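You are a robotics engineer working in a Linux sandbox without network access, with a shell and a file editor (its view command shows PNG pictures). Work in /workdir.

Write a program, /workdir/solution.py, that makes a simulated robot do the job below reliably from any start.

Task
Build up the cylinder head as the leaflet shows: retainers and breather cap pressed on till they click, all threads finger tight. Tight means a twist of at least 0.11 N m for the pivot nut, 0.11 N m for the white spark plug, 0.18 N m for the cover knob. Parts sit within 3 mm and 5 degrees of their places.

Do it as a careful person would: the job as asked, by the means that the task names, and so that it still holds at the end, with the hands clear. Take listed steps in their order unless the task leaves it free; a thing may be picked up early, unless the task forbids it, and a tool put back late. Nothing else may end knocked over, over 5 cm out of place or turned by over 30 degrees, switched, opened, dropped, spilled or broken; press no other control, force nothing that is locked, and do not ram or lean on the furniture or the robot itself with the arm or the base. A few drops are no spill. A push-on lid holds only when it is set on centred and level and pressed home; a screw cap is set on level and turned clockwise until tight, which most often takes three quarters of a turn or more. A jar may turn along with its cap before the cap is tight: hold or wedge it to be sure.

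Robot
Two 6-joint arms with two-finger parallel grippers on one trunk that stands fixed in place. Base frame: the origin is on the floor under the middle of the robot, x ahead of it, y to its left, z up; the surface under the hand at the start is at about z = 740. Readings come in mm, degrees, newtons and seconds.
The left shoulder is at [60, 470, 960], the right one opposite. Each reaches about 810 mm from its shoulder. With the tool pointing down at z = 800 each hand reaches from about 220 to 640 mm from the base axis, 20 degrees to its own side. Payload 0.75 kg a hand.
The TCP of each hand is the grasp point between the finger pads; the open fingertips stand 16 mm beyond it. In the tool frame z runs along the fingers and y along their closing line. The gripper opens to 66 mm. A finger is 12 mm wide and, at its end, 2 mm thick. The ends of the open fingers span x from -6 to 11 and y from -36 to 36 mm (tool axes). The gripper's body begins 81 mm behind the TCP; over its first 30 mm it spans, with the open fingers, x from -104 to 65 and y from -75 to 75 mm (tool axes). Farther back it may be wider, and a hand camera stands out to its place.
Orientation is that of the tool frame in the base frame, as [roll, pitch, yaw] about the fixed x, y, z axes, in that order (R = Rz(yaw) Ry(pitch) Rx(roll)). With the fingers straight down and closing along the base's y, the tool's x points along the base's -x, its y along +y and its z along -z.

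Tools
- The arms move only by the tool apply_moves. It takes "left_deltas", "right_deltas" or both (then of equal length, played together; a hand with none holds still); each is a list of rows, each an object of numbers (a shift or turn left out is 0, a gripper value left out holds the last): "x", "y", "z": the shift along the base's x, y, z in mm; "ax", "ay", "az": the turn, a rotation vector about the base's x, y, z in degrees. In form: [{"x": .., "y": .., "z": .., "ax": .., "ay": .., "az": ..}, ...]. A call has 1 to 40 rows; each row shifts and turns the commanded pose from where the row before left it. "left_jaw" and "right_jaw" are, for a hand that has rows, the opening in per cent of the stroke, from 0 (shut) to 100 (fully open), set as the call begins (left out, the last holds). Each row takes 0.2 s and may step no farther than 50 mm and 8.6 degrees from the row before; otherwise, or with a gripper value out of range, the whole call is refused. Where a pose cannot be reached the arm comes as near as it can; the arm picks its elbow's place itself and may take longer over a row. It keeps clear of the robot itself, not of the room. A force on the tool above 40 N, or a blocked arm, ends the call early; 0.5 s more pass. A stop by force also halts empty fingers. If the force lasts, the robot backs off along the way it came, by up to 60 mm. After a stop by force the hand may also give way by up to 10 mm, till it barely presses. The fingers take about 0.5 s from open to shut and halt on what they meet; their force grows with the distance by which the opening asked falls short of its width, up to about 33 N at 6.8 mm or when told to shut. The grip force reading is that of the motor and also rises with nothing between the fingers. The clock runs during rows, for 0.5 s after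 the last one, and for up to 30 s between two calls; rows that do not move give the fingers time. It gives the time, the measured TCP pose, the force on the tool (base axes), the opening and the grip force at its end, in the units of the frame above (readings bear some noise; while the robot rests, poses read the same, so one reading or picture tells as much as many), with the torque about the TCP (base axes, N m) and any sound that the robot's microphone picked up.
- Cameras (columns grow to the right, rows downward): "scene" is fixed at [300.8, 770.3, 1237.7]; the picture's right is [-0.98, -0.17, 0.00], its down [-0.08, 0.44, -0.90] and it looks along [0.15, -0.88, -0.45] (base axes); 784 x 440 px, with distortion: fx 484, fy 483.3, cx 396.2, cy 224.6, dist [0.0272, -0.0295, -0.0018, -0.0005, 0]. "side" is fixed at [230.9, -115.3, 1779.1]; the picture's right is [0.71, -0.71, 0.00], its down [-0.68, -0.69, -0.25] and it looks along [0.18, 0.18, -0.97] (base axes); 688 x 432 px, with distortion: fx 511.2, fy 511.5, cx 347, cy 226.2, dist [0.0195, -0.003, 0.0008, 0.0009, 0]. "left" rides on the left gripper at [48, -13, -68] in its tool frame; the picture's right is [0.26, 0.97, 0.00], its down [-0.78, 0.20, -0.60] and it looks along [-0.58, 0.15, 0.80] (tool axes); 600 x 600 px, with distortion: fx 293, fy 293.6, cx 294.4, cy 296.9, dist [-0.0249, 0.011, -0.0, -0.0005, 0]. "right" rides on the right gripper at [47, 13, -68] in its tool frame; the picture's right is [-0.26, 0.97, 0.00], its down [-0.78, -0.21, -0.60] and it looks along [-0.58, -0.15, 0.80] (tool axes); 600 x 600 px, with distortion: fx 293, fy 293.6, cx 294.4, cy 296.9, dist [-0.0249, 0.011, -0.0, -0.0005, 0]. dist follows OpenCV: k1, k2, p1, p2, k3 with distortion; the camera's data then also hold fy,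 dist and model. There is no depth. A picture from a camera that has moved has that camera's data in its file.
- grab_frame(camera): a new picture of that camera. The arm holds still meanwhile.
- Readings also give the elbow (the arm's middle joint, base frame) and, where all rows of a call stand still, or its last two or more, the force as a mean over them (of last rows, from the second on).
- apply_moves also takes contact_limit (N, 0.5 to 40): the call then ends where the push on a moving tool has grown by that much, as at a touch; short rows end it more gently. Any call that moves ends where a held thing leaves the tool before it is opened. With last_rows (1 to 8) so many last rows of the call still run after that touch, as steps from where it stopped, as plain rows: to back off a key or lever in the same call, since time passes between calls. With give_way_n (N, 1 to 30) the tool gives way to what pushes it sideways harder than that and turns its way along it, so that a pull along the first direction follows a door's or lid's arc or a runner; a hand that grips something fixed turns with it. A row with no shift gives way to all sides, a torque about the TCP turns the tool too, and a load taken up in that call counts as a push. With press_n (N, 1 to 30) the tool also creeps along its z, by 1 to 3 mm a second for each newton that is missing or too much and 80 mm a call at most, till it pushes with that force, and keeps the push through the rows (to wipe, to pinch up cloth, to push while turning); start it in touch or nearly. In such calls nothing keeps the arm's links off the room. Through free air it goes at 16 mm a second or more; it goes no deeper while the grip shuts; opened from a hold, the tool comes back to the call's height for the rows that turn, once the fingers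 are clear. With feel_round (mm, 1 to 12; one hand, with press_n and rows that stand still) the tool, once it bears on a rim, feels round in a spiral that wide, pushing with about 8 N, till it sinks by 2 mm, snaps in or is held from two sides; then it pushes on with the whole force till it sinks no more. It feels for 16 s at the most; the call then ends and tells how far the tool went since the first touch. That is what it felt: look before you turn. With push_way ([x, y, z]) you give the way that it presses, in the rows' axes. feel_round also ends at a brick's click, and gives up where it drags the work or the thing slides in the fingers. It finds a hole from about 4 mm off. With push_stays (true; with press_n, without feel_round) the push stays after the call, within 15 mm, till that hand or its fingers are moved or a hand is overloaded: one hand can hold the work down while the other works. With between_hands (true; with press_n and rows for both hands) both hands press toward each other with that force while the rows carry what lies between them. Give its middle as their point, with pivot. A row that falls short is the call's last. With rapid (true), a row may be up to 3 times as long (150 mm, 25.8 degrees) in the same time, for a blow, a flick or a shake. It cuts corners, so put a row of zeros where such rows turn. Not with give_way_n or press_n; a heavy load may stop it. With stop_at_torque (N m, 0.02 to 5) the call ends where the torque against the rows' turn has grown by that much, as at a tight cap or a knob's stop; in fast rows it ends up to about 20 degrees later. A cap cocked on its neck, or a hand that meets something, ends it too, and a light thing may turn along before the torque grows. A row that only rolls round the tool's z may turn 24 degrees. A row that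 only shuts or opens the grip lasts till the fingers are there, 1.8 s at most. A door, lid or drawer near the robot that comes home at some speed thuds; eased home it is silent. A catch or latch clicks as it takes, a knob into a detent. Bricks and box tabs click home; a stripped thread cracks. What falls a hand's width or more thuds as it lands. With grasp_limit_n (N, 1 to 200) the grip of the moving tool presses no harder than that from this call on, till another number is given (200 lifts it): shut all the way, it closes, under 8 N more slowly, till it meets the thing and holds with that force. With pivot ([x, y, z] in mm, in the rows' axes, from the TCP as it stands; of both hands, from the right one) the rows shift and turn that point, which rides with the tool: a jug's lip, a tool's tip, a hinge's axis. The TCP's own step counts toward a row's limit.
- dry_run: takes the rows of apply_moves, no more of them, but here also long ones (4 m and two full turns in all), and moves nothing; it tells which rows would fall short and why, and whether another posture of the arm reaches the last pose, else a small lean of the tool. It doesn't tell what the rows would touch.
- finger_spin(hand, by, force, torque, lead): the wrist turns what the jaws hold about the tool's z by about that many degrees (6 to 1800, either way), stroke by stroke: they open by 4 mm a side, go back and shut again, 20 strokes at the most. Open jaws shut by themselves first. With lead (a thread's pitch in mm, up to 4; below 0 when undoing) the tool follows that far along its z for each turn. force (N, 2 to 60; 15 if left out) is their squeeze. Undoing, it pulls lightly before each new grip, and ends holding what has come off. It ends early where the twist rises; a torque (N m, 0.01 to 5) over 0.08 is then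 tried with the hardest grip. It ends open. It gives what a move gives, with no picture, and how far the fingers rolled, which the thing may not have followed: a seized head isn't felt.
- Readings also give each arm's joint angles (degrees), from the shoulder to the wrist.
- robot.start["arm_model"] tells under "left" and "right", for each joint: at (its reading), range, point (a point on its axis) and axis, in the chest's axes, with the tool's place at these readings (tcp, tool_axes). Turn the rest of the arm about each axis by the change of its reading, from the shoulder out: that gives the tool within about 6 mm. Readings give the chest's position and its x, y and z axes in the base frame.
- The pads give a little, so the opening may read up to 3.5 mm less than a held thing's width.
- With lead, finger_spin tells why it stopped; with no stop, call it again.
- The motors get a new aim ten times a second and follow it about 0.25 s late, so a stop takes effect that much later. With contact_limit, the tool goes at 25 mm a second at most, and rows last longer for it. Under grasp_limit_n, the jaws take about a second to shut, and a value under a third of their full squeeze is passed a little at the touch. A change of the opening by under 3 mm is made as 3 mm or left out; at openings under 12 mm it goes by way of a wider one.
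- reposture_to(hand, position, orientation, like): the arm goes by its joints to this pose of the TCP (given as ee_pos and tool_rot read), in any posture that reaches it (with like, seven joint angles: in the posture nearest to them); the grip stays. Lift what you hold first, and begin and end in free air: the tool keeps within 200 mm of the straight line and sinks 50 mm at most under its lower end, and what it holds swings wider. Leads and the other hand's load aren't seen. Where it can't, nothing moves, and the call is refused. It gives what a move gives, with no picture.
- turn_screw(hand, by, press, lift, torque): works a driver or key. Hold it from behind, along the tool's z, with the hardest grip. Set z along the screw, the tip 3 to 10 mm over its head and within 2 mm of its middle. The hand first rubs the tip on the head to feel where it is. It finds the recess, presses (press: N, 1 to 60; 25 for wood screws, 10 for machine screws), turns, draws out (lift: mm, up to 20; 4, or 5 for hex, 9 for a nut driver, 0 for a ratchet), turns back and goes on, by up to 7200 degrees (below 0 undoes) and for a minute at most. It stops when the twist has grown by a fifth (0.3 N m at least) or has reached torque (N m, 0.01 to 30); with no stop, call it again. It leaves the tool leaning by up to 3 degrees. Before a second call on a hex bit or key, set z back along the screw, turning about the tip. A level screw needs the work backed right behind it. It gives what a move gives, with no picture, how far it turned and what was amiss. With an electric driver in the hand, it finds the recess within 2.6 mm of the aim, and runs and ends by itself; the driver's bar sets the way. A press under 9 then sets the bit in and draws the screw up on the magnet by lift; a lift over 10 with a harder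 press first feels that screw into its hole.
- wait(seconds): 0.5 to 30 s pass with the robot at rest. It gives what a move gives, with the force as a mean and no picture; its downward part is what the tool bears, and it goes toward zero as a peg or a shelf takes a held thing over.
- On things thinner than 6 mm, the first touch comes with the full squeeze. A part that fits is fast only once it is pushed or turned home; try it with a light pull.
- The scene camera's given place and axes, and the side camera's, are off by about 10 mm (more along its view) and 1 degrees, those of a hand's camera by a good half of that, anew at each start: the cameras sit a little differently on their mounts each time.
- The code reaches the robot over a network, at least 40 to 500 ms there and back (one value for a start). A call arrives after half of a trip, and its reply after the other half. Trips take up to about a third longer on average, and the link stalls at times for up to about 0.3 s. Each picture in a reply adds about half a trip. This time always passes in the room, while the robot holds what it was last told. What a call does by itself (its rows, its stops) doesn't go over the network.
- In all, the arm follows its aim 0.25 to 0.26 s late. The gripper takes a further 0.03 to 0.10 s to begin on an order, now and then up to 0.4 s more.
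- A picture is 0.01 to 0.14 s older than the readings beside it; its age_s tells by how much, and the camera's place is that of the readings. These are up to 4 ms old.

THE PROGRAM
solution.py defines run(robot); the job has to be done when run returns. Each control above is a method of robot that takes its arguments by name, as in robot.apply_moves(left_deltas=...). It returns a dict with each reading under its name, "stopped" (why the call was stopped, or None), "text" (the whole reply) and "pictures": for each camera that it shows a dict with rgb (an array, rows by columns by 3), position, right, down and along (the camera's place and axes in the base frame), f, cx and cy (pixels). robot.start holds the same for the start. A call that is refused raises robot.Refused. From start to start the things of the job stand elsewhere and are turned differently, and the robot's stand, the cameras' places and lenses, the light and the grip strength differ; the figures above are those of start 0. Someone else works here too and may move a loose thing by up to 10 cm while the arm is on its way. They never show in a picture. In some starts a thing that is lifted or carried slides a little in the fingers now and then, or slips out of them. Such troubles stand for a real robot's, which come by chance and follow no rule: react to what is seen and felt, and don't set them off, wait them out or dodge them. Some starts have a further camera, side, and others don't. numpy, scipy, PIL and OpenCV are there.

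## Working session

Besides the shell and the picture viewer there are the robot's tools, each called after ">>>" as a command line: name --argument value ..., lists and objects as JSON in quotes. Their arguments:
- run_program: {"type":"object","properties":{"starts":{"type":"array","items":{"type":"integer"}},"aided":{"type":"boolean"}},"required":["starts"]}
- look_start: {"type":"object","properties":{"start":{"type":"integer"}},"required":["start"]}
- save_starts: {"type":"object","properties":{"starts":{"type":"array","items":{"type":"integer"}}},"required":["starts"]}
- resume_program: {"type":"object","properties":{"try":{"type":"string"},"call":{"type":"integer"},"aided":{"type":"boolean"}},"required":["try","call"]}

Start 0 reads:
time_s: 0.0
left_ee_pos: [322.9, 145.0, 1035.8]
left_tool_rot: [179.0, -0.8, 179.8]
left_force: [-0.4, -0.2, -0.8]
left_wrist_torque: [-0.04, -0.01, 0.0]
left_finger_gap: 66.0
left_gripper_force: 0.0
left_joint angles: [51.1, 12.4, 0.0, 78.4, 0.0, 90.5, 50.8]
left_elbow: [137.0, 375.0, 1240.1]
right_ee_pos: [261.0, -125.4, 1097.4]
right_tool_rot: [-178.9, -0.6, -179.8]
right_force: [-0.2, 0.3, 0.6]
right_wrist_torque: [0.01, -0.03, 0.0]
right_finger_gap: 66.0
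right_gripper_force: 0.0
right_joint angles: [59.7, 9.4, 0.0, 70.8, 0.0, 101.1, 59.5]
right_elbow: [114.2, -377.0, 1245.9]
chest position: [0.0, 0.2, 960.2]
chest axes: [[1.0, 0.0, 0.0], [0.0, 1.0, 0.0], [0.0, 0.0, 1.0]]
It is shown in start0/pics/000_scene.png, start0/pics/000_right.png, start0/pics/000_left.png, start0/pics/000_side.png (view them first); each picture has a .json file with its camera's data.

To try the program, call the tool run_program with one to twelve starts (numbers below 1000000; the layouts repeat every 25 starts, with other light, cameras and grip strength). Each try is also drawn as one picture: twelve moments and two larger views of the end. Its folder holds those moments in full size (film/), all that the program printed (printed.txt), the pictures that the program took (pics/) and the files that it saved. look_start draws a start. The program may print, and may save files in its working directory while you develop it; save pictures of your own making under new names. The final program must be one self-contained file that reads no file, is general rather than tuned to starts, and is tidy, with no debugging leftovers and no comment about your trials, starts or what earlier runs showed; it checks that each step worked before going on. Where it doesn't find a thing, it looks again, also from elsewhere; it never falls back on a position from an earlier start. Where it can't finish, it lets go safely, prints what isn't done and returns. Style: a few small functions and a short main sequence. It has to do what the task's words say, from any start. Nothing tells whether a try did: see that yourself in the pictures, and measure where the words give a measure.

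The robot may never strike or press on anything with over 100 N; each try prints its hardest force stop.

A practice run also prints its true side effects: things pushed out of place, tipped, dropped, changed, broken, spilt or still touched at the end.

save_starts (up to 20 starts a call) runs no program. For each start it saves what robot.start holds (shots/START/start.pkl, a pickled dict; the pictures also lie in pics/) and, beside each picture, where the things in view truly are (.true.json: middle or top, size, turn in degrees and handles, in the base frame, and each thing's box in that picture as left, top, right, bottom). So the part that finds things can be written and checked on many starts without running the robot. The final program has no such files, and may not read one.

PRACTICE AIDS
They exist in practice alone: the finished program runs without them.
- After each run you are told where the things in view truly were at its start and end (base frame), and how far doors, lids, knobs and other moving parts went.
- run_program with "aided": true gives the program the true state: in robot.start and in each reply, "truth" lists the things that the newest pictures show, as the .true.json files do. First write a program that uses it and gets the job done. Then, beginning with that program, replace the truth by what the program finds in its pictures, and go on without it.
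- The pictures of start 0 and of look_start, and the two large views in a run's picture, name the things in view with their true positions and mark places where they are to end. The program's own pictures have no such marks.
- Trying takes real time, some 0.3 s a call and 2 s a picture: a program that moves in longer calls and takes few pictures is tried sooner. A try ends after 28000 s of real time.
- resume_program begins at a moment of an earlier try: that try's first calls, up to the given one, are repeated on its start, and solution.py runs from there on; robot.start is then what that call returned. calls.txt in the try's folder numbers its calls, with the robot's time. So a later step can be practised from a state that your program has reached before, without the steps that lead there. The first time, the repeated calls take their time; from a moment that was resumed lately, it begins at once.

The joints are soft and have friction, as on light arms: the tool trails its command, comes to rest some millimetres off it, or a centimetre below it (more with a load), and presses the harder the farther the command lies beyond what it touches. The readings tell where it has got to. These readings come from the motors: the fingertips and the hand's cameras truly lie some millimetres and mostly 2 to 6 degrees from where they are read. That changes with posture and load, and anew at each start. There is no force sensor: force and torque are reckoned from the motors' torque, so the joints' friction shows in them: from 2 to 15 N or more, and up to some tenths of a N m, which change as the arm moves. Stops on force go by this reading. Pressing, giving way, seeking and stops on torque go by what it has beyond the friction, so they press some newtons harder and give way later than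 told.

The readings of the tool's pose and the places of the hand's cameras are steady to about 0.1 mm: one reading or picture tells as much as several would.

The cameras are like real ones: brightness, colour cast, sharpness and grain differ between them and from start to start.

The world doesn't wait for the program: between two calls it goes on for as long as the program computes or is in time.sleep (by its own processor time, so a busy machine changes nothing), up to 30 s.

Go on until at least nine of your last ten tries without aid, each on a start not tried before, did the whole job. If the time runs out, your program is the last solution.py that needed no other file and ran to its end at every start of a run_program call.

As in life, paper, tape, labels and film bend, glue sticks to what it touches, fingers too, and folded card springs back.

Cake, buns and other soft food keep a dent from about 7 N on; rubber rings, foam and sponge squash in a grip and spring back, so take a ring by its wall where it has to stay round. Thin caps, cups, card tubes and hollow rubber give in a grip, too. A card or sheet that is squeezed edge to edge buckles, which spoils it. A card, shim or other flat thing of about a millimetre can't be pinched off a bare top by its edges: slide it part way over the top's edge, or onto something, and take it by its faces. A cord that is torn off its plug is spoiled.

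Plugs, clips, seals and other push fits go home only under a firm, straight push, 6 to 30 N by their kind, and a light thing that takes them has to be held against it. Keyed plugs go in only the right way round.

```bash
cd /workdir; ls -laR . | head -60; nproc; free -g; python3 -c "import cv2, scipy, numpy; print(cv2.__version__, scipy.__version__, numpy.__version__)"
```

```text
.:
total 16
drwxr-xr-x  4 agent agent 4096 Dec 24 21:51 .
drwxr-xr-x 22 root  root  4096 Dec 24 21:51 ..
drwxr-xr-x  2 agent agent 4096 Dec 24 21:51 pics
drwxr-xr-x  3 agent agent 4096 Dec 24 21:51 start0

./pics:
total 8
drwxr-xr-x 2 agent agent 4096 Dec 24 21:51 .
drwxr-xr-x 4 agent agent 4096 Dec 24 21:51 ..

./start0:
total 12
drwxr-xr-x 3 agent agent 4096 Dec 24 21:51 .
drwxr-xr-x 4 agent agent 4096 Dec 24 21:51 ..
drwxr-xr-x 2 agent agent 4096 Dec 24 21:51 pics

./start0/pics:
total 1816
drwxr-xr-x 2 agent agent   4096 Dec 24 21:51 .
drwxr-xr-x 3 agent agent   4096 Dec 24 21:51 ..
-rw-r--r-- 1 agent agent    271 Jan  1  1970 000_left.json
-rw-r--r-- 1 agent agent 419264 Jan  1  1970 000_left.png
-rw-r--r-- 1 agent agent    273 Jan  1  1970 000_right.json
-rw-r--r-- 1 agent agent 490619 Jan  1  1970 000_right.png
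-rw-r--r-- 1 agent agent    275 Jan  1  1970 000_scene.json
-rw-r--r-- 1 agent agent 492975 Jan  1  1970 000_scene.png
-rw-r--r-- 1 agent agent    273 Jan  1  1970 000_side.json
-rw-r--r-- 1 agent agent 422985 Jan  1  1970 000_side.png
2
               total        used        free      shared  buff/cache   available
Mem:               3           0           3           0           0           3
Swap:              0           0           0
4.12.0 1.16.1 2.3.5
```

View /workdir/start0/pics/000_scene.png

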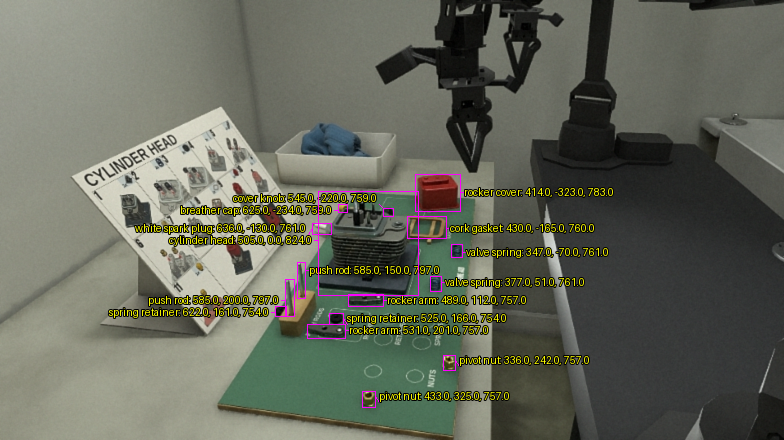

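View /workdir/start0/pics/000_right.png

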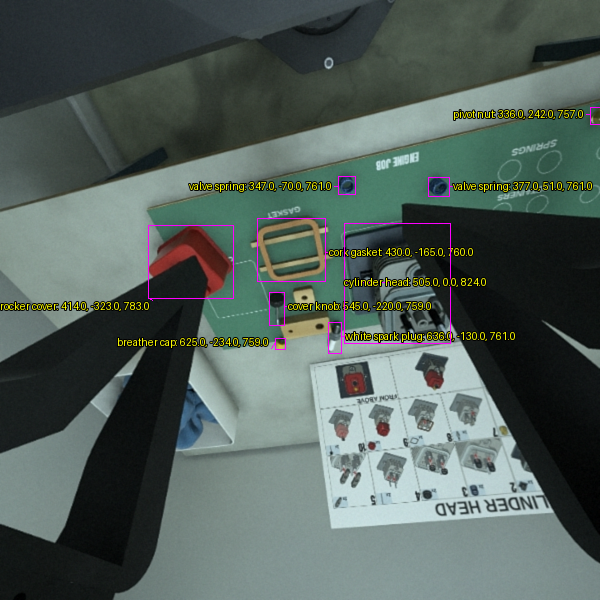

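View /workdir/start0/pics/000_left.png

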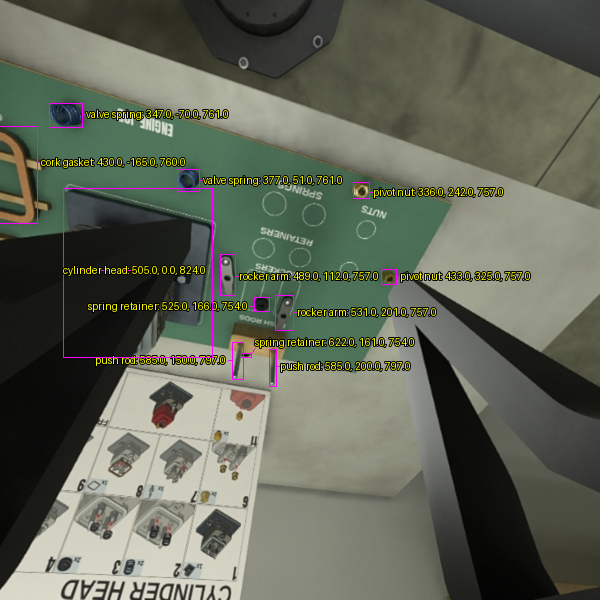

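View /workdir/start0/pics/000_side.png

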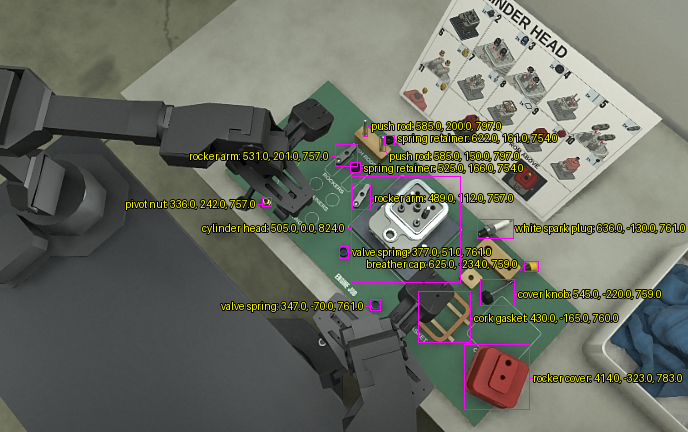

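>>> save_starts --starts '[0,1,2,3,4,5,6,7,8,9,10,11,12]'

```text
shots/0: start.pkl, pics/000_scene.true.json, pics/000_right.true.json, pics/000_left.true.json, pics/000_side.true.json
shots/1: start.pkl, pics/000_scene.true.json, pics/000_right.true.json, pics/000_left.true.json, pics/000_side.true.json
shots/2: start.pkl, pics/000_scene.true.json, pics/000_right.true.json, pics/000_left.true.json, pics/000_side.true.json
shots/3: start.pkl, pics/000_scene.true.json, pics/000_right.true.json, pics/000_left.true.json, pics/000_side.true.json
shots/4: start.pkl, pics/000_scene.true.json, pics/000_right.true.json, pics/000_left.true.json, pics/000_side.true.json
shots/5: start.pkl, pics/000_scene.true.json, pics/000_right.true.json, pics/000_left.true.json, pics/000_side.true.json
shots/6: start.pkl, pics/000_scene.true.json, pics/000_right.true.json, pics/000_left.true.json, pics/000_side.true.json
shots/7: start.pkl, pics/000_scene.true.json, pics/000_right.true.json, pics/000_left.true.json, pics/000_side.true.json
shots/8: start.pkl, pics/000_scene.true.json, pics/000_right.true.json, pics/000_left.true.json, pics/000_side.true.json
shots/9: start.pkl, pics/000_scene.true.json, pics/000_right.true.json, pics/000_left.true.json, pics/000_side.true.json
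shots/10: start.pkl, pics/000_scene.true.json, pics/000_right.true.json, pics/000_left.true.json, pics/000_side.true.json
shots/11: start.pkl, pics/000_scene.true.json, pics/000_right.true.json, pics/000_left.true.json, pics/000_side.true.json
shots/12: start.pkl, pics/000_scene.true.json, pics/000_right.true.json, pics/000_left.true.json, pics/000_side.true.json
```

```bash
cd /workdir; cat start0/pics/*.json; ls -R shots | head -40
```

```text
{"position": [276.4, 131.6, 1103.5], "right": [-0.2543, 0.9668, 0.0209], "down": [0.7852, 0.1938, 0.5882], "along": [0.5646, 0.1661, -0.8085], "f": 293.0, "cx": 294.4, "cy": 296.9, "fy": 293.6, "dist": [-0.0249, 0.011, -0.0, -0.0005, 0], "model": "radial", "age_s": 0.12}{"position": [214.0, -111.5, 1165.3], "right": [0.2504, 0.9679, -0.0227], "down": [0.7842, -0.189, 0.591], "along": [0.5677, -0.1657, -0.8064], "f": 293.0, "cx": 294.4, "cy": 296.9, "fy": 293.6, "dist": [-0.0249, 0.011, -0.0, -0.0005, 0], "model": "radial", "age_s": 0.085}{"position": [300.8, 770.3, 1237.7], "right": [-0.9849, -0.173, 0.0], "down": [-0.0771, 0.4389, -0.8952], "along": [0.1549, -0.8818, -0.4456], "f": 484.0, "cx": 396.2, "cy": 224.6, "fy": 483.3, "dist": [0.0272, -0.0295, -0.0018, -0.0005, 0], "model": "radial", "age_s": 0.09}{"position": [230.9, -115.3, 1779.1], "right": [0.7087, -0.7055, 0.0], "down": [-0.6828, -0.686, -0.2514], "along": [0.1774, 0.1782, -0.9679], "f": 511.2, "cx": 347.0, "cy": 226.2, "fy": 511.5, "dist": [0.0195, -0.003, 0.0008, 0.0009, 0], "model": "radial", "age_s": 0.101}shots:
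0
1
10
11
12
2
3
4
5
6
7
8
9

shots/0:
pics
start.pkl

shots/0/pics:
000_left.json
000_left.png
000_left.true.json
000_right.json
000_right.png
000_right.true.json
000_scene.json
000_scene.png
000_scene.true.json
000_side.json
000_side.png
000_side.true.json

shots/1:
pics
start.pkl

shots/1/pics:
000_left.json
000_left.png
```

```bash
cd /workdir; cat shots/0/pics/000_side.true.json; echo; python3 -c "
import pickle
s=pickle.load(open('shots/0/start.pkl','rb'))
for k,v in s.items():
    if k=='pictures':
        for c,p in v.items(): print(c,{a:(b.shape if hasattr(b,'shape') and a=='rgb' else b) for a,b in p.items()})
    else: print(k,repr(v))
"
```

```text
{"time_s": 0.0, "things": [{"name": "valve spring", "centre": [377.0, 51.0, 761.0], "size": [20.0, 19.0, 22.0], "yaw": 42.0, "tilt": 0, "foot_top_z": [750.0, 772.0], "box": [339, 246, 348, 258]}, {"name": "push rod", "centre": [585.0, 150.0, 797.0], "size": [7.0, 7.0, 94.0], "yaw": -90.0, "tilt": 0, "foot_top_z": [750.0, 844.0], "box": [379, 135, 385, 151]}, {"name": "rocker arm", "centre": [531.0, 201.0, 757.0], "size": [18.0, 60.0, 13.0], "yaw": 89.0, "tilt": 0, "foot_top_z": [750.0, 764.0], "box": [335, 144, 357, 166]}, {"name": "valve spring", "centre": [347.0, -70.0, 761.0], "size": [20.0, 19.0, 22.0], "yaw": -115.0, "tilt": 0, "foot_top_z": [750.0, 772.0], "box": [370, 299, 380, 310]}, {"name": "push rod", "centre": [585.0, 200.0, 797.0], "size": [7.0, 7.0, 94.0], "yaw": -90.0, "tilt": 0, "foot_top_z": [750.0, 844.0], "box": [363, 119, 367, 136]}, {"name": "rocker arm", "centre": [489.0, 112.0, 757.0], "size": [18.0, 60.0, 13.0], "yaw": 104.0, "tilt": 0, "foot_top_z": [750.0, 764.0], "box": [352, 183, 370, 209]}, {"name": "cork gasket", "centre": [430.0, -165.0, 760.0], "size": [94.0, 98.0, 4.0], "yaw": -90.0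, "tilt": 0, "foot_top_z": [758.0, 762.0], "box": [418, 291, 470, 342]}, {"name": "rocker cover", "centre": [414.0, -323.0, 783.0], "size": [94.0, 98.0, 65.0], "yaw": -71.0, "tilt": 0, "foot_top_z": [750.0, 815.0], "box": [464, 344, 529, 409]}, {"name": "spring retainer", "centre": [525.0, 166.0, 754.0], "size": [21.0, 20.0, 7.0], "yaw": 105.0, "tilt": 0, "foot_top_z": [750.0, 757.0], "box": [350, 162, 360, 172]}, {"name": "pivot nut", "centre": [433.0, 325.0, 757.0], "size": [17.0, 16.0, 13.0], "yaw": 11.0, "tilt": 0, "foot_top_z": [750.0, 763.0]}, {"name": "spring retainer", "centre": [622.0, 161.0, 754.0], "size": [21.0, 20.0, 7.0], "yaw": 93.0, "tilt": 0, "foot_top_z": [750.0, 757.0], "box": [384, 135, 394, 145]}, {"name": "pivot nut", "centre": [336.0, 242.0, 757.0], "size": [17.0, 16.0, 13.0], "yaw": -148.0, "tilt": 0, "foot_top_z": [750.0, 763.0], "box": [262, 197, 271, 206]}, {"name": "white spark plug", "centre": [636.0, -130.0, 761.0], "size": [24.0, 21.0, 77.0], "yaw": 70.0, "tilt": 90, "foot_top_z": [750.0, 771.0], "box": [477, 219, 513, 238]}, {"name": "cover knob", "centre": [545.0, -220.0, 759.0], "size": [27.0, 27.0, 76.0], "yaw": -65.0, "tilt": 81, "foot_top_z": [737.0, 781.0], "box": [480, 279, 514, 305]}, {"name": "breather cap", "centre": [625.0, -234.0, 759.0], "size": [18.0, 18.0, 24.0], "yaw": -119.0, "tilt": 90, "foot_top_z": [749.0, 770.0], "box": [524, 261, 538, 271]}, {"name": "cylinder head", "centre": [505.0, 0.0, 824.0], "size": [164.0, 160.0, 148.0], "yaw": -90.0, "tilt": 0, "foot_top_z": [750.0, 898.0], "box": [351, 176, 460, 282]}]}
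stopped None
text 'time_s: 0.0\nleft_ee_pos: [322.9, 145.0, 1035.8]\nleft_tool_rot: [179.0, -0.8, 179.8]\nleft_force: [-0.4, -0.2, -0.8]\nleft_wrist_torque: [-0.04, -0.01, 0.0]\nleft_finger_gap: 66.0\nleft_gripper_force: 0.0\nleft_joint angles: [51.1, 12.4, 0.0, 78.4, 0.0, 90.5, 50.8]\nleft_elbow: [137.0, 375.0, 1240.1]\nright_ee_pos: [261.0, -125.4, 1097.4]\nright_tool_rot: [-178.9, -0.6, -179.8]\nright_force: [-0.2, 0.3, 0.6]\nright_wrist_torque: [0.01, -0.03, 0.0]\nright_finger_gap: 66.0\nright_gripper_force: 0.0\nright_joint angles: [59.7, 9.4, 0.0, 70.8, 0.0, 101.1, 59.5]\nright_elbow: [114.2, -377.0, 1245.9]\nchest position: [0.0, 0.2, 960.2]\nchest axes: [[1.0, 0.0, 0.0], [0.0, 1.0, 0.0], [0.0, 0.0, 1.0]]'
time_s 0.0
left_ee_pos [322.9, 145.0, 1035.8]
left_tool_rot [179.0, -0.8, 179.8]
left_force [-0.4, -0.2, -0.8]
left_wrist_torque [-0.04, -0.01, 0.0]
left_finger_gap 66.0
left_gripper_force 0.0
left_joint angles [51.1, 12.4, 0.0, 78.4, 0.0, 90.5, 50.8]
left_elbow [137.0, 375.0, 1240.1]
right_ee_pos [261.0, -125.4, 1097.4]
right_tool_rot [-178.9, -0.6, -179.8]
right_force [-0.2, 0.3, 0.6]
right_wrist_torque [0.01, -0.03, 0.0]
right_finger_gap 66.0
right_gripper_force 0.0
right_joint angles [59.7, 9.4, 0.0, 70.8, 0.0, 101.1, 59.5]
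right_elbow [114.2, -377.0, 1245.9]
chest position [0.0, 0.2, 960.2]
chest axes [[1.0, 0.0, 0.0], [0.0, 1.0, 0.0], [0.0, 0.0, 1.0]]
scene {'position': array([ 300.8,  770.3, 1237.7]), 'right': array([-0.9849, -0.173 ,  0.    ]), 'down': array([-0.0771,  0.4389, -0.8952]), 'along': array([ 0.1549, -0.8818, -0.4456]), 'f': 484.0, 'cx': 396.2, 'cy': 224.6, 'fy': 483.3, 'dist': array([ 0.0272, -0.0295, -0.0018, -0.0005,  0.    ]), 'model': 'radial', 'age_s': 0.09, 'rgb': (440, 784, 3)}
right {'position': array([ 214. , -111.5, 1165.3]), 'right': array([ 0.2504,  0.9679, -0.0227]), 'down': array([ 0.7842, -0.189 ,  0.591 ]), 'along': array([ 0.5677, -0.1657, -0.8064]), 'f': 293.0, 'cx': 294.4, 'cy': 296.9, 'fy': 293.6, 'dist': array([-0.0249,  0.011 , -0.    , -0.0005,  0.    ]), 'model': 'radial', 'age_s': 0.085, 'rgb': (600, 600, 3)}
left {'position': array([ 276.4,  131.6, 1103.5]), 'right': array([-0.2543,  0.9668,  0.0209]), 'down': array([0.7852, 0.1938, 0.5882]), 'along': array([ 0.5646,  0.1661, -0.8085]), 'f': 293.0, 'cx': 294.4, 'cy': 296.9, 'fy': 293.6, 'dist': array([-0.0249,  0.011 , -0.    , -0.0005,  0.    ]), 'model': 'radial', 'age_s': 0.12, 'rgb': (600, 600, 3)}
side {'position': array([ 230.9, -115.3, 1779.1]), 'right': array([ 0.7087, -0.7055,  0.    ]), 'down': array([-0.6828, -0.686 , -0.2514]), 'along': array([ 0.1774,  0.1782, -0.9679]), 'f': 511.2, 'cx': 347.0, 'cy': 226.2, 'fy': 511.5, 'dist': array([ 0.0195, -0.003 ,  0.0008,  0.0009,  0.    ]), 'model': 'radial', 'age_s': 0.101, 'rgb': (432, 688, 3)}
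arm_model {'left': {'at': [51.05, 12.44, 0.0, 78.45, 0.0, 90.46, 50.79], 'range': [[-175.0, 175.0], [-104.0, 70.0], [0.0, 0.0], [2.0, 178.0], [-175.0, 175.0], [-105.0, 126.0], [-175.0, 175.0]], 'point': [[60.0, 470.0, -48.1], [60.0, 470.0, 0.0], [60.0, 470.0, 0.0], [137.2, 374.5, 280.1], [262.9, 219.0, 277.1], [325.7, 141.3, 275.5], [324.2, 143.2, 170.8]], 'axis': [[0.0, 0.0, -1.0], [0.7777, 0.6286, 0.0], [0.0, 0.0, 0.0], [0.7777, 0.6286, 0.0], [-0.6286, 0.7776, 0.0154], [0.7777, 0.6286, 0.0], [0.0148, -0.0182, 0.9997]], 'slides': [False, False, False, False, False, False, False], 'tcp': [322.9, 144.9, 75.8], 'tool_axes': [[-0.9999, 0.0036, 0.014], [0.0039, 0.9998, 0.0182], [-0.014, 0.0182, -0.9997]]}, 'right': {'at': [59.72, 9.42, 0.0, 70.78, 0.03, 101.1, 59.47], 'range': [[-175.0, 175.0], [-104.0, 70.0], [0.0, 0.0], [2.0, 178.0], [-175.0, 175.0], [-105.0, 126.0], [-175.0, 175.0]], 'point': [[60.0, -470.0, -48.0], [60.0, -470.0, 0.0], [60.0, -470.0, 0.0], [114.4, -376.8, 286.2], [213.8, -206.6, 320.2], [263.4, -121.5, 337.2], [262.2, -123.6, 232.5]], 'axis': [[0.0, 0.0, 1.0], [-0.8636, 0.5042, 0.0], [0.0, 0.0, 0.0], [-0.8636, 0.5042, 0.0], [0.4969, 0.851, 0.1701], [-0.8636, 0.5041, 0.0005], [-0.012, -0.0195, -0.9997]], 'slides': [False, False, False, False, False, False, False], 'tcp': [261.1, -125.4, 137.5], 'tool_axes': [[-0.9999, -0.0035, 0.0112], [-0.0037, 0.9998, -0.0194], [-0.0112, -0.0195, -0.9997]]}}
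```

>>> save_starts --starts '[13,14,15,16,17,18,19,20,21,22,23,24]'

```text
shots/13: start.pkl, pics/000_scene.true.json, pics/000_right.true.json, pics/000_left.true.json, pics/000_side.true.json
shots/14: start.pkl, pics/000_scene.true.json, pics/000_right.true.json, pics/000_left.true.json, pics/000_side.true.json
shots/15: start.pkl, pics/000_scene.true.json, pics/000_right.true.json, pics/000_left.true.json, pics/000_side.true.json
shots/16: start.pkl, pics/000_scene.true.json, pics/000_right.true.json, pics/000_left.true.json, pics/000_side.true.json
shots/17: start.pkl, pics/000_scene.true.json, pics/000_right.true.json, pics/000_left.true.json, pics/000_side.true.json
shots/18: start.pkl, pics/000_scene.true.json, pics/000_right.true.json, pics/000_left.true.json, pics/000_side.true.json
shots/19: start.pkl, pics/000_scene.true.json, pics/000_right.true.json, pics/000_left.true.json, pics/000_side.true.json
shots/20: start.pkl, pics/000_scene.true.json, pics/000_right.true.json, pics/000_left.true.json, pics/000_side.true.json
shots/21: start.pkl, pics/000_scene.true.json, pics/000_right.true.json, pics/000_left.true.json, pics/000_side.true.json
shots/22: start.pkl, pics/000_scene.true.json, pics/000_right.true.json, pics/000_left.true.json, pics/000_side.true.json
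shots/23: start.pkl, pics/000_scene.true.json, pics/000_right.true.json, pics/000_left.true.json, pics/000_side.true.json
shots/24: start.pkl, pics/000_scene.true.json, pics/000_right.true.json, pics/000_left.true.json, pics/000_side.true.json
```

```bash
cd /workdir; mkdir -p tools v; cat > tools/lay.py <<'E'
import pickle, json, glob, numpy as np
for s in range(25):
    st=pickle.load(open(f'shots/{s}/start.pkl','rb'))
    th={}
    for f in glob.glob(f'shots/{s}/pics/*.true.json'):
        for t in json.load(open(f))['things']:
            th[(t['name'],tuple(t['centre']))]=t
    print('==',s,list(st['pictures']),st['chest position'],st['left_ee_pos'],st['right_ee_pos'], 'scene',st['pictures']['scene']['position'], st['pictures']['scene']['rgb'].shape)
    print('   '+'; '.join(f"{k[0].split()[-1]} {int(k[1][0])},{int(k[1][1])},{int(k[1][2])} y{int(t['yaw'])} t{t['tilt']}" for k,t in sorted(th.items())))
E
python3 tools/lay.py
```

```text
== 0 ['scene', 'right', 'left', 'side'] [0.0, 0.2, 960.2] [322.9, 145.0, 1035.8] [261.0, -125.4, 1097.4] scene [ 300.8  770.3 1237.7] (440, 784, 3)
   cap 625,-234,759 y-119 t90; gasket 430,-165,760 y-90 t0; knob 545,-220,759 y-65 t81; head 505,0,824 y-90 t0; nut 336,242,757 y-148 t0; nut 433,325,757 y11 t0; rod 585,150,797 y-90 t0; rod 585,200,797 y-90 t0; arm 489,112,757 y104 t0; arm 531,201,757 y89 t0; cover 414,-323,783 y-71 t0; retainer 525,166,754 y105 t0; retainer 622,161,754 y93 t0; spring 347,-70,761 y-115 t0; spring 377,51,761 y42 t0; plug 636,-130,761 y70 t90
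== 1 ['scene', 'right', 'left', 'side'] [0.0, 0.0, 960.0] [280.9, 67.3, 1043.7] [354.7, -321.0, 1103.8] scene [ 348.3  709.2 1118.8] (440, 784, 3)
   cap 454,-262,759 y-102 t90; gasket 380,-315,760 y-90 t0; knob 581,-227,755 y-4 t71; head 455,-150,824 y-90 t0; nut 360,220,750 y-87 t43; nut 416,175,757 y-73 t0; rod 535,0,797 y-90 t0; rod 535,50,797 y-90 t0; arm 480,33,757 y-19 t0; arm 574,-28,757 y-156 t0; cover 503,-463,783 y162 t0; retainer 348,-178,754 y-79 t0; retainer 472,-38,754 y139 t0; spring 342,-79,761 y-61 t0; spring 383,8,761 y124 t0; plug 514,-264,761 y-52 t90
== 2 ['scene', 'right', 'left', 'side'] [-0.0, -0.1, 959.9] [348.2, 55.7, 998.3] [356.2, -268.8, 1045.8] scene [ 300.3  664.6 1076.1] (440, 784, 3)
   cap 580,-147,759 y-73 t89; gasket 380,-365,760 y-90 t0; knob 590,-274,755 y-8 t71; head 455,-200,824 y-90 t0; nut 328,151,757 y143 t0; nut 362,159,757 y-85 t0; rod 535,-50,797 y-90 t0; rod 535,0,797 y-90 t0; arm 308,-217,757 y149 t0; arm 485,1,757 y177 t0; cover 473,-508,783 y-73 t0; retainer 437,-49,754 y28 t0; retainer 439,-90,754 y-21 t0; spring 291,-74,761 y-88 t0; spring 330,0,761 y-90 t0; plug 597,-358,750 y-14 t90
== 3 ['scene', 'right', 'left', 'side'] [0.0, -0.0, 960.0] [281.9, 215.3, 1129.7] [347.4, -52.4, 998.3] scene [ 194.5 1265.4 1241.1] (440, 784, 3)
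   cap 553,64,749 y-2 t90; gasket 330,-65,760 y-90 t0; knob 536,-147,753 y-127 t90; head 405,100,824 y-90 t0; nut 375,358,757 y21 t0; nut 462,412,757 y70 t0; rod 485,250,797 y-90 t0; rod 485,300,797 y-90 t0; arm 370,252,757 y-163 t0; arm 533,294,756 y-118 t23; cover 338,-186,783 y1 t0; retainer 258,97,754 y1 t0; retainer 452,244,754 y-170 t0; spring 275,22,761 y-178 t0; spring 290,207,761 y69 t0; plug 541,-4,751 y-5 t90
== 4 ['scene', 'right', 'left', 'side'] [-0.1, 0.0, 960.0] [351.0, 33.2, 997.1] [336.2, -248.7, 1042.2] scene [ 723.6  950.6 1279. ] (440, 784, 3)
   cap 507,-287,760 y-57 t90; gasket 430,-315,760 y-90 t0; knob 612,-217,762 y-36 t105; head 505,-150,824 y-90 t0; nut 384,175,757 y-26 t0; nut 451,100,757 y-114 t0; rod 585,0,797 y-90 t0; rod 585,50,797 y-90 t0; arm 475,-33,757 y89 t0; arm 549,68,757 y162 t0; cover 482,-499,783 y75 t0; retainer 380,-147,754 y97 t0; retainer 615,12,754 y79 t0; spring 359,-83,761 y-116 t0; spring 415,68,761 y-159 t0; plug 618,-317,761 y-173 t90
== 5 ['scene', 'right', 'left', 'side'] [-0.0, -0.2, 959.9] [352.4, 20.0, 998.4] [298.0, -190.6, 1099.2] scene [-9.0000e-01  9.1300e+02  1.3323e+03] (440, 784, 3)
   cap 499,-318,759 y45 t90; gasket 380,-315,760 y-90 t0; knob 570,-155,753 y123 t90; head 455,-150,824 y-90 t0; nut 403,156,757 y140 t0; nut 418,123,757 y-176 t0; rod 535,0,797 y-90 t0; rod 535,50,797 y-90 t0; arm 408,-35,757 y-64 t0; arm 503,31,757 y-169 t0; cover 486,-468,783 y-97 t0; retainer 294,-180,754 y-37 t0; retainer 370,69,754 y6 t0; spring 294,-51,761 y-25 t0; spring 407,13,761 y42 t0; plug 608,-311,750 y-25 t90
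== 6 ['scene', 'right', 'left', 'side'] [0.0, 0.1, 960.1] [288.6, 9.6, 1030.2] [417.4, -320.9, 1020.9] scene [ 119.6  578.1 1253.8] (440, 784, 3)
   cap 612,-194,749 y111 t90; gasket 380,-315,760 y-90 t0; knob 577,-362,753 y-145 t90; head 455,-150,824 y-90 t0; nut 347,173,757 y26 t0; nut 444,152,757 y34 t0; rod 535,0,797 y-90 t0; rod 535,50,797 y-90 t0; arm 302,-129,757 y38 t0; arm 492,2,757 y178 t0; cover 432,-504,783 y125 t0; retainer 380,-10,754 y-123 t0; retainer 585,-57,750 y-154 t50; spring 302,-197,761 y3 t0; spring 308,-74,761 y-48 t0; plug 594,-272,753 y-91 t83
== 7 ['scene', 'right', 'left', 'side'] [0.1, -0.0, 959.9] [281.6, 66.1, 1072.5] [362.6, -206.0, 1000.3] scene [ 344.2  716.7 1296.6] (440, 784, 3)
   cap 603,-240,749 y-64 t90; gasket 380,-265,760 y-90 t0; knob 628,-143,749 y-146 t81; head 455,-100,824 y-90 t0; nut 356,198,757 y-72 t0; nut 370,257,757 y8 t0; rod 535,50,797 y-90 t0; rod 535,100,797 y-90 t0; arm 289,103,757 y-167 t0; arm 493,75,757 y168 t0; cover 549,-433,782 y-178 t9; retainer 400,24,754 y31 t0; retainer 433,93,754 y-66 t0; spring 294,-28,761 y38 t0; spring 447,46,761 y-151 t0; plug 534,-215,761 y77 t90
== 8 ['scene', 'right', 'left', 'side'] [-0.0, -0.2, 960.1] [323.6, 141.8, 999.8] [331.2, -121.1, 1032.5] scene [ 174.2  729.2 1275.3] (440, 784, 3)
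   cap 603,-134,749 y155 t90; gasket 380,-215,760 y-90 t0; knob 569,-275,753 y166 t90; head 455,-50,824 y-90 t0; nut 333,296,757 y54 t0; nut 362,189,757 y89 t0; rod 535,100,797 y-90 t0; rod 535,150,797 y-90 t0; arm 397,134,757 y92 t0; arm 589,47,754 y45 t21; cover 420,-395,783 y-25 t0; retainer 342,-105,754 y134 t0; retainer 570,120,754 y-110 t0; spring 295,100,761 y135 t0; spring 388,86,761 y115 t0; plug 498,-193,763 y-10 t81
== 9 ['scene', 'right', 'left', 'side'] [-0.2, -0.0, 960.1] [334.4, 707.0, 1041.5] [269.0, -105.5, 1074.4] scene [-384.4 -448.3 1288.2] (440, 784, 3)
   cap 562,-150,759 y58 t90; gasket 380,-215,760 y-90 t0; knob 603,-208,749 y18 t80; head 455,-50,824 y-90 t0; nut 321,290,757 y126 t0; nut 536,211,757 y-52 t0; rod 535,100,797 y-90 t0; rod 535,150,797 y-90 t0; arm 392,100,757 y159 t0; arm 460,89,757 y11 t0; cover 421,-353,783 y167 t0; retainer 345,-39,754 y12 t0; retainer 375,160,754 y114 t0; spring 308,81,761 y-2 t0; spring 564,75,761 y-135 t0; plug 508,-267,761 y176 t90
== 10 ['scene', 'right', 'left', 'side'] [0.1, 0.1, 960.0] [277.1, 84.9, 1073.9] [323.9, -141.6, 1000.2] scene [-201.6  542.5 1262.6] (440, 784, 3)
   cap 457,-184,759 y-96 t90; gasket 380,-215,760 y-90 t0; knob 635,-28,749 y-165 t81; head 455,-50,824 y-90 t0; nut 303,291,757 y-61 t0; nut 345,240,757 y163 t0; rod 535,100,797 y-90 t0; rod 535,150,797 y-90 t0; arm 322,-48,757 y-141 t0; arm 447,169,757 y-149 t0; cover 431,-381,783 y127 t0; retainer 308,-139,754 y18 t0; retainer 455,82,754 y50 t0; spring 348,126,761 y-17 t0; spring 574,94,761 y75 t0; plug 696,-319,750 y59 t90
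== 11 ['scene', 'right', 'left', 'side'] [-0.1, 0.0, 960.1] [350.2, 38.5, 997.1] [329.3, -317.5, 1079.6] scene [-150.8  487.6 1235.2] (440, 784, 3)
   cap 426,-408,759 y-53 t90; gasket 330,-365,760 y-90 t0; knob 550,-351,749 y15 t80; head 405,-200,824 y-90 t0; nut 362,66,757 y84 t0; nut 387,147,757 y45 t0; rod 485,-50,797 y-90 t0; rod 485,0,797 y-90 t0; arm 372,-14,757 y74 t0; arm 443,9,757 y38 t0; cover 474,-520,783 y115 t0; retainer 287,-249,754 y-178 t0; retainer 340,-79,754 y22 t0; spring 299,-95,761 y-171 t0; spring 473,-83,761 y131 t0; plug 550,-207,750 y48 t99
== 12 ['scene', 'right', 'left', 'side'] [-0.0, 0.0, 960.1] [286.1, 42.1, 1061.7] [367.1, -336.5, 1083.8] scene [ 246.2 1006.1 1298.4] (440, 784, 3)
   cap 576,-292,759 y36 t90; gasket 380,-315,760 y-90 t0; knob 632,-127,749 y154 t81; head 455,-150,824 y-90 t0; nut 304,153,757 y-18 t0; nut 488,124,757 y-161 t0; rod 535,0,797 y-90 t0; rod 535,50,797 y-90 t0; arm 459,0,757 y-90 t0; arm 473,48,757 y-84 t0; cover 575,-450,783 y33 t0; retainer 331,-192,754 y111 t0; retainer 393,-19,754 y-163 t0; spring 326,-32,761 y-94 t0; spring 330,50,761 y-90 t0; plug 579,-330,761 y165 t90
== 13 ['scene', 'right', 'left', 'side'] [-0.1, -0.2, 960.1] [300.4, 188.6, 1118.0] [341.3, -83.8, 998.0] scene [  50.7  834.1 1219.5] (440, 784, 3)
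   cap 480,-165,759 y167 t90; gasket 380,-115,760 y-90 t0; knob 620,83,749 y-6 t80; head 455,50,824 y-90 t0; nut 353,367,757 y-179 t0; nut 419,441,747 y-144 t180; rod 535,200,797 y-90 t0; rod 535,250,797 y-90 t0; arm 319,79,757 y-129 t0; arm 459,250,757 y-90 t0; cover 393,-263,783 y140 t0; retainer 412,206,754 y-127 t0; retainer 572,192,754 y-140 t0; spring 301,190,761 y-31 t0; spring 481,214,761 y-46 t0; plug 607,-124,750 y-27 t90
== 14 ['scene', 'right', 'left', 'side'] [-0.0, 0.0, 960.1] [350.1, 40.8, 997.3] [329.0, -258.2, 1078.5] scene [ 441.5  668.9 1252.8] (440, 784, 3)
   cap 501,-323,759 y-171 t90; gasket 380,-315,760 y-90 t0; knob 569,-306,759 y-152 t81; head 455,-150,824 y-90 t0; nut 296,121,757 y34 t0; nut 427,183,757 y-85 t0; rod 535,0,797 y-90 t0; rod 535,50,797 y-90 t0; arm 459,50,757 y-90 t0; arm 481,-9,757 y-52 t0; cover 548,-473,783 y-138 t0; retainer 321,-185,754 y-138 t0; retainer 553,-41,754 y38 t0; spring 323,-18,761 y-160 t0; spring 417,-42,761 y-144 t0; plug 610,-221,750 y-143 t90
== 15 ['scene', 'right', 'left', 'side'] [0.1, 0.0, 960.0] [324.3, 140.7, 1050.1] [399.7, -224.1, 999.5] scene [ 230.2  713.9 1301.3] (440, 784, 3)
   cap 602,21,749 y55 t90; gasket 380,-215,760 y-90 t0; knob 586,-43,755 y18 t71; head 455,-50,824 y-90 t0; nut 336,220,757 y111 t0; nut 530,266,757 y135 t0; rod 535,100,797 y-90 t0; rod 535,150,797 y-90 t0; arm 412,144,757 y0 t0; arm 585,148,756 y107 t19; cover 529,-374,783 y-64 t0; retainer 354,162,754 y37 t0; retainer 423,59,754 y-59 t0; spring 307,-30,761 y28 t0; spring 318,44,761 y153 t0; plug 453,-171,761 y-4 t90
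== 16 ['scene', 'right', 'left', 'side'] [-0.1, -0.0, 960.0] [332.5, 119.8, 999.2] [261.1, -125.8, 1078.1] scene [  76.6  771.2 1228.2] (440, 784, 3)
   cap 483,-186,759 y-92 t90; gasket 380,-215,760 y-90 t0; knob 589,-137,755 y-51 t71; head 455,-50,824 y-90 t0; nut 346,307,757 y66 t0; nut 443,262,757 y133 t0; rod 535,100,797 y-90 t0; rod 535,150,797 y-90 t0; arm 383,161,757 y-2 t0; arm 587,133,755 y-55 t20; cover 575,-334,783 y179 t0; retainer 417,105,754 y83 t0; retainer 535,63,754 y172 t0; spring 310,-21,761 y-108 t0; spring 317,37,761 y-137 t0; plug 503,-240,761 y162 t90
== 17 ['scene', 'right', 'left', 'side'] [0.0, -0.0, 959.9] [371.4, 373.4, 1043.8] [350.5, -21.4, 997.3] scene [ 128.  1213.5 1268.4] (440, 784, 3)
   cap 548,-13,749 y-12 t90; gasket 330,-65,760 y-90 t0; knob 417,-82,765 y-110 t92; head 405,100,824 y-90 t0; nut 446,386,757 y-108 t0; nut 498,376,757 y-77 t0; rod 485,250,797 y-90 t0; rod 485,300,797 y-90 t0; arm 382,233,757 y158 t0; arm 535,311,755 y58 t21; cover 324,-201,783 y-24 t0; retainer 338,215,754 y174 t0; retainer 510,191,754 y73 t0; spring 317,266,761 y71 t0; spring 554,256,749 y-88 t90; plug 523,-50,761 y-179 t90
== 18 ['scene', 'right', 'left', 'side'] [0.1, -0.1, 960.0] [377.7, 177.7, 1000.0] [334.9, -110.8, 999.0] scene [  14.7 1059.4 1435.1] (440, 784, 3)
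   cap 572,-183,759 y150 t90; gasket 380,-165,760 y-90 t0; knob 564,24,760 y-30 t100; head 455,0,824 y-90 t0; nut 429,352,757 y-164 t0; nut 495,246,757 y148 t0; rod 535,150,797 y-90 t0; rod 535,200,797 y-90 t0; arm 382,211,757 y135 t0; arm 599,192,749 y-84 t90; cover 405,-346,783 y174 t0; retainer 289,15,754 y50 t0; retainer 584,108,750 y-71 t60; spring 356,159,761 y-161 t0; spring 410,110,761 y-21 t0; plug 497,-218,761 y156 t90
== 19 ['scene', 'right', 'left', 'side'] [0.3, -0.0, 960.1] [407.8, 567.3, 983.4] [354.3, -376.5, 1100.5] scene [  91.3  958.9 1222. ] (440, 784, 3)
   cap 571,-200,759 y-7 t90; gasket 380,-415,760 y-90 t0; knob 492,-380,765 y76 t91; head 455,-250,824 y-90 t0; nut 330,107,757 y6 t0; nut 362,101,757 y-110 t0; rod 535,-100,797 y-90 t0; rod 535,-50,797 y-90 t0; arm 488,-117,757 y171 t0; arm 589,-58,751 y-180 t43; cover 438,-557,783 y79 t0; retainer 371,-40,754 y-26 t0; retainer 460,-32,754 y89 t0; spring 304,-128,761 y136 t0; spring 313,-244,761 y44 t0; plug 597,-298,750 y180 t90
== 20 ['scene', 'right', 'left', 'side'] [-0.3, -0.1, 960.1] [288.8, 6.4, 1059.6] [399.2, -358.2, 1105.5] scene [ 192.   533.4 1192.3] (440, 784, 3)
   cap 499,-336,760 y-156 t90; gasket 380,-365,760 y-90 t0; knob 632,-296,749 y-115 t80; head 455,-200,824 y-90 t0; nut 446,53,757 y61 t0; nut 537,70,757 y-40 t0; rod 535,-50,797 y-90 t0; rod 535,0,797 y-90 t0; arm 306,-197,757 y-8 t0; arm 348,-192,757 y11 t0; cover 393,-489,783 y-104 t0; retainer 417,-47,754 y55 t0; retainer 470,-71,754 y-48 t0; spring 330,0,761 y-90 t0; spring 340,-113,761 y81 t0; plug 611,-342,751 y-86 t101
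== 21 ['scene', 'right', 'left', 'side'] [0.0, 0.1, 960.1] [330.2, 127.0, 999.6] [368.7, -196.0, 1032.7] scene [ 396.8  626.6 1288.3] (440, 784, 3)
   cap 511,-212,759 y155 t90; gasket 330,-265,760 y-90 t0; knob 489,-342,759 y-13 t80; head 405,-100,824 y-90 t0; nut 362,138,757 y59 t0; nut 505,159,757 y-110 t0; rod 485,50,797 y-90 t0; rod 485,100,797 y-90 t0; arm 276,-112,757 y-157 t0; arm 385,50,757 y-162 t0; cover 381,-458,783 y-29 t0; retainer 439,24,754 y114 t0; retainer 520,35,754 y-1 t0; spring 298,88,761 y150 t0; spring 512,111,761 y-86 t0; plug 426,-317,762 y160 t85
== 22 ['scene', 'right', 'left', 'side'] [0.0, -0.2, 959.9] [343.7, 82.2, 1039.1] [296.1, -194.1, 1111.4] scene [-240.4  414.5 1189.1] (440, 784, 3)
   cap 602,-282,749 y-84 t90; gasket 380,-315,760 y-90 t0; knob 500,-353,765 y-65 t91; head 455,-150,824 y-90 t0; nut 389,109,757 y-88 t0; nut 517,153,757 y14 t0; rod 535,0,797 y-90 t0; rod 535,50,797 y-90 t0; arm 451,8,757 y-70 t0; arm 578,-35,757 y-139 t0; cover 577,-452,783 y-73 t0; retainer 452,57,754 y-63 t0; retainer 579,59,754 y114 t0; spring 326,-105,761 y77 t0; spring 332,19,761 y-11 t0; plug 584,-124,756 y104 t76
== 23 ['scene', 'right', 'left', 'side'] [0.2, -0.1, 959.9] [298.3, 191.9, 1082.5] [348.5, -48.6, 998.0] scene [  48.7  814.8 1149.4] (440, 784, 3)
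   cap 574,77,759 y-172 t90; gasket 380,-115,760 y-90 t0; knob 477,-85,759 y82 t81; head 455,50,824 y-90 t0; nut 352,296,757 y-47 t0; nut 362,378,757 y-173 t0; rod 535,200,797 y-90 t0; rod 535,250,797 y-90 t0; arm 459,200,757 y-90 t0; arm 597,272,749 y-88 t90; cover 341,-234,783 y7 t0; retainer 304,10,754 y31 t0; retainer 388,162,754 y-105 t0; spring 307,124,761 y26 t0; spring 401,259,761 y112 t0; plug 610,-175,750 y-42 t91
== 24 ['scene', 'right', 'left', 'side'] [0.1, 0.2, 959.9] [348.9, 54.8, 1023.1] [357.4, -216.3, 1064.8] scene [ 650.7  650.6 1229.6] (440, 784, 3)
   cap 575,-328,759 y-127 t90; gasket 380,-315,760 y-90 t0; knob 621,-281,749 y13 t80; head 455,-150,824 y-90 t0; nut 305,235,748 y1 t90; nut 541,155,757 y-5 t0; rod 535,0,797 y-90 t0; rod 535,50,797 y-90 t0; arm 468,52,757 y69 t0; arm 491,-25,757 y44 t0; cover 506,-466,783 y75 t0; retainer 327,-130,754 y-116 t0; retainer 390,50,754 y-90 t0; spring 327,-50,761 y-39 t0; spring 609,35,749 y-95 t90; plug 495,-260,761 y88 t90
```

```bash
cd /workdir; python3 -c "
import cv2,numpy as np
ims=[]
for s in range(12):
    im=cv2.imread(f'shots/{s}/pics/000_scene.png'); im=cv2.resize(im,(640,360)); cv2.putText(im,str(s),(5,25),0,1,(0,255,255),2); ims.append(im)
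cv2.imwrite('v/a.png',np.vstack([np.hstack(ims[i:i+3]) for i in range(0,12,3)]))
"
```

```text
(no output)
```

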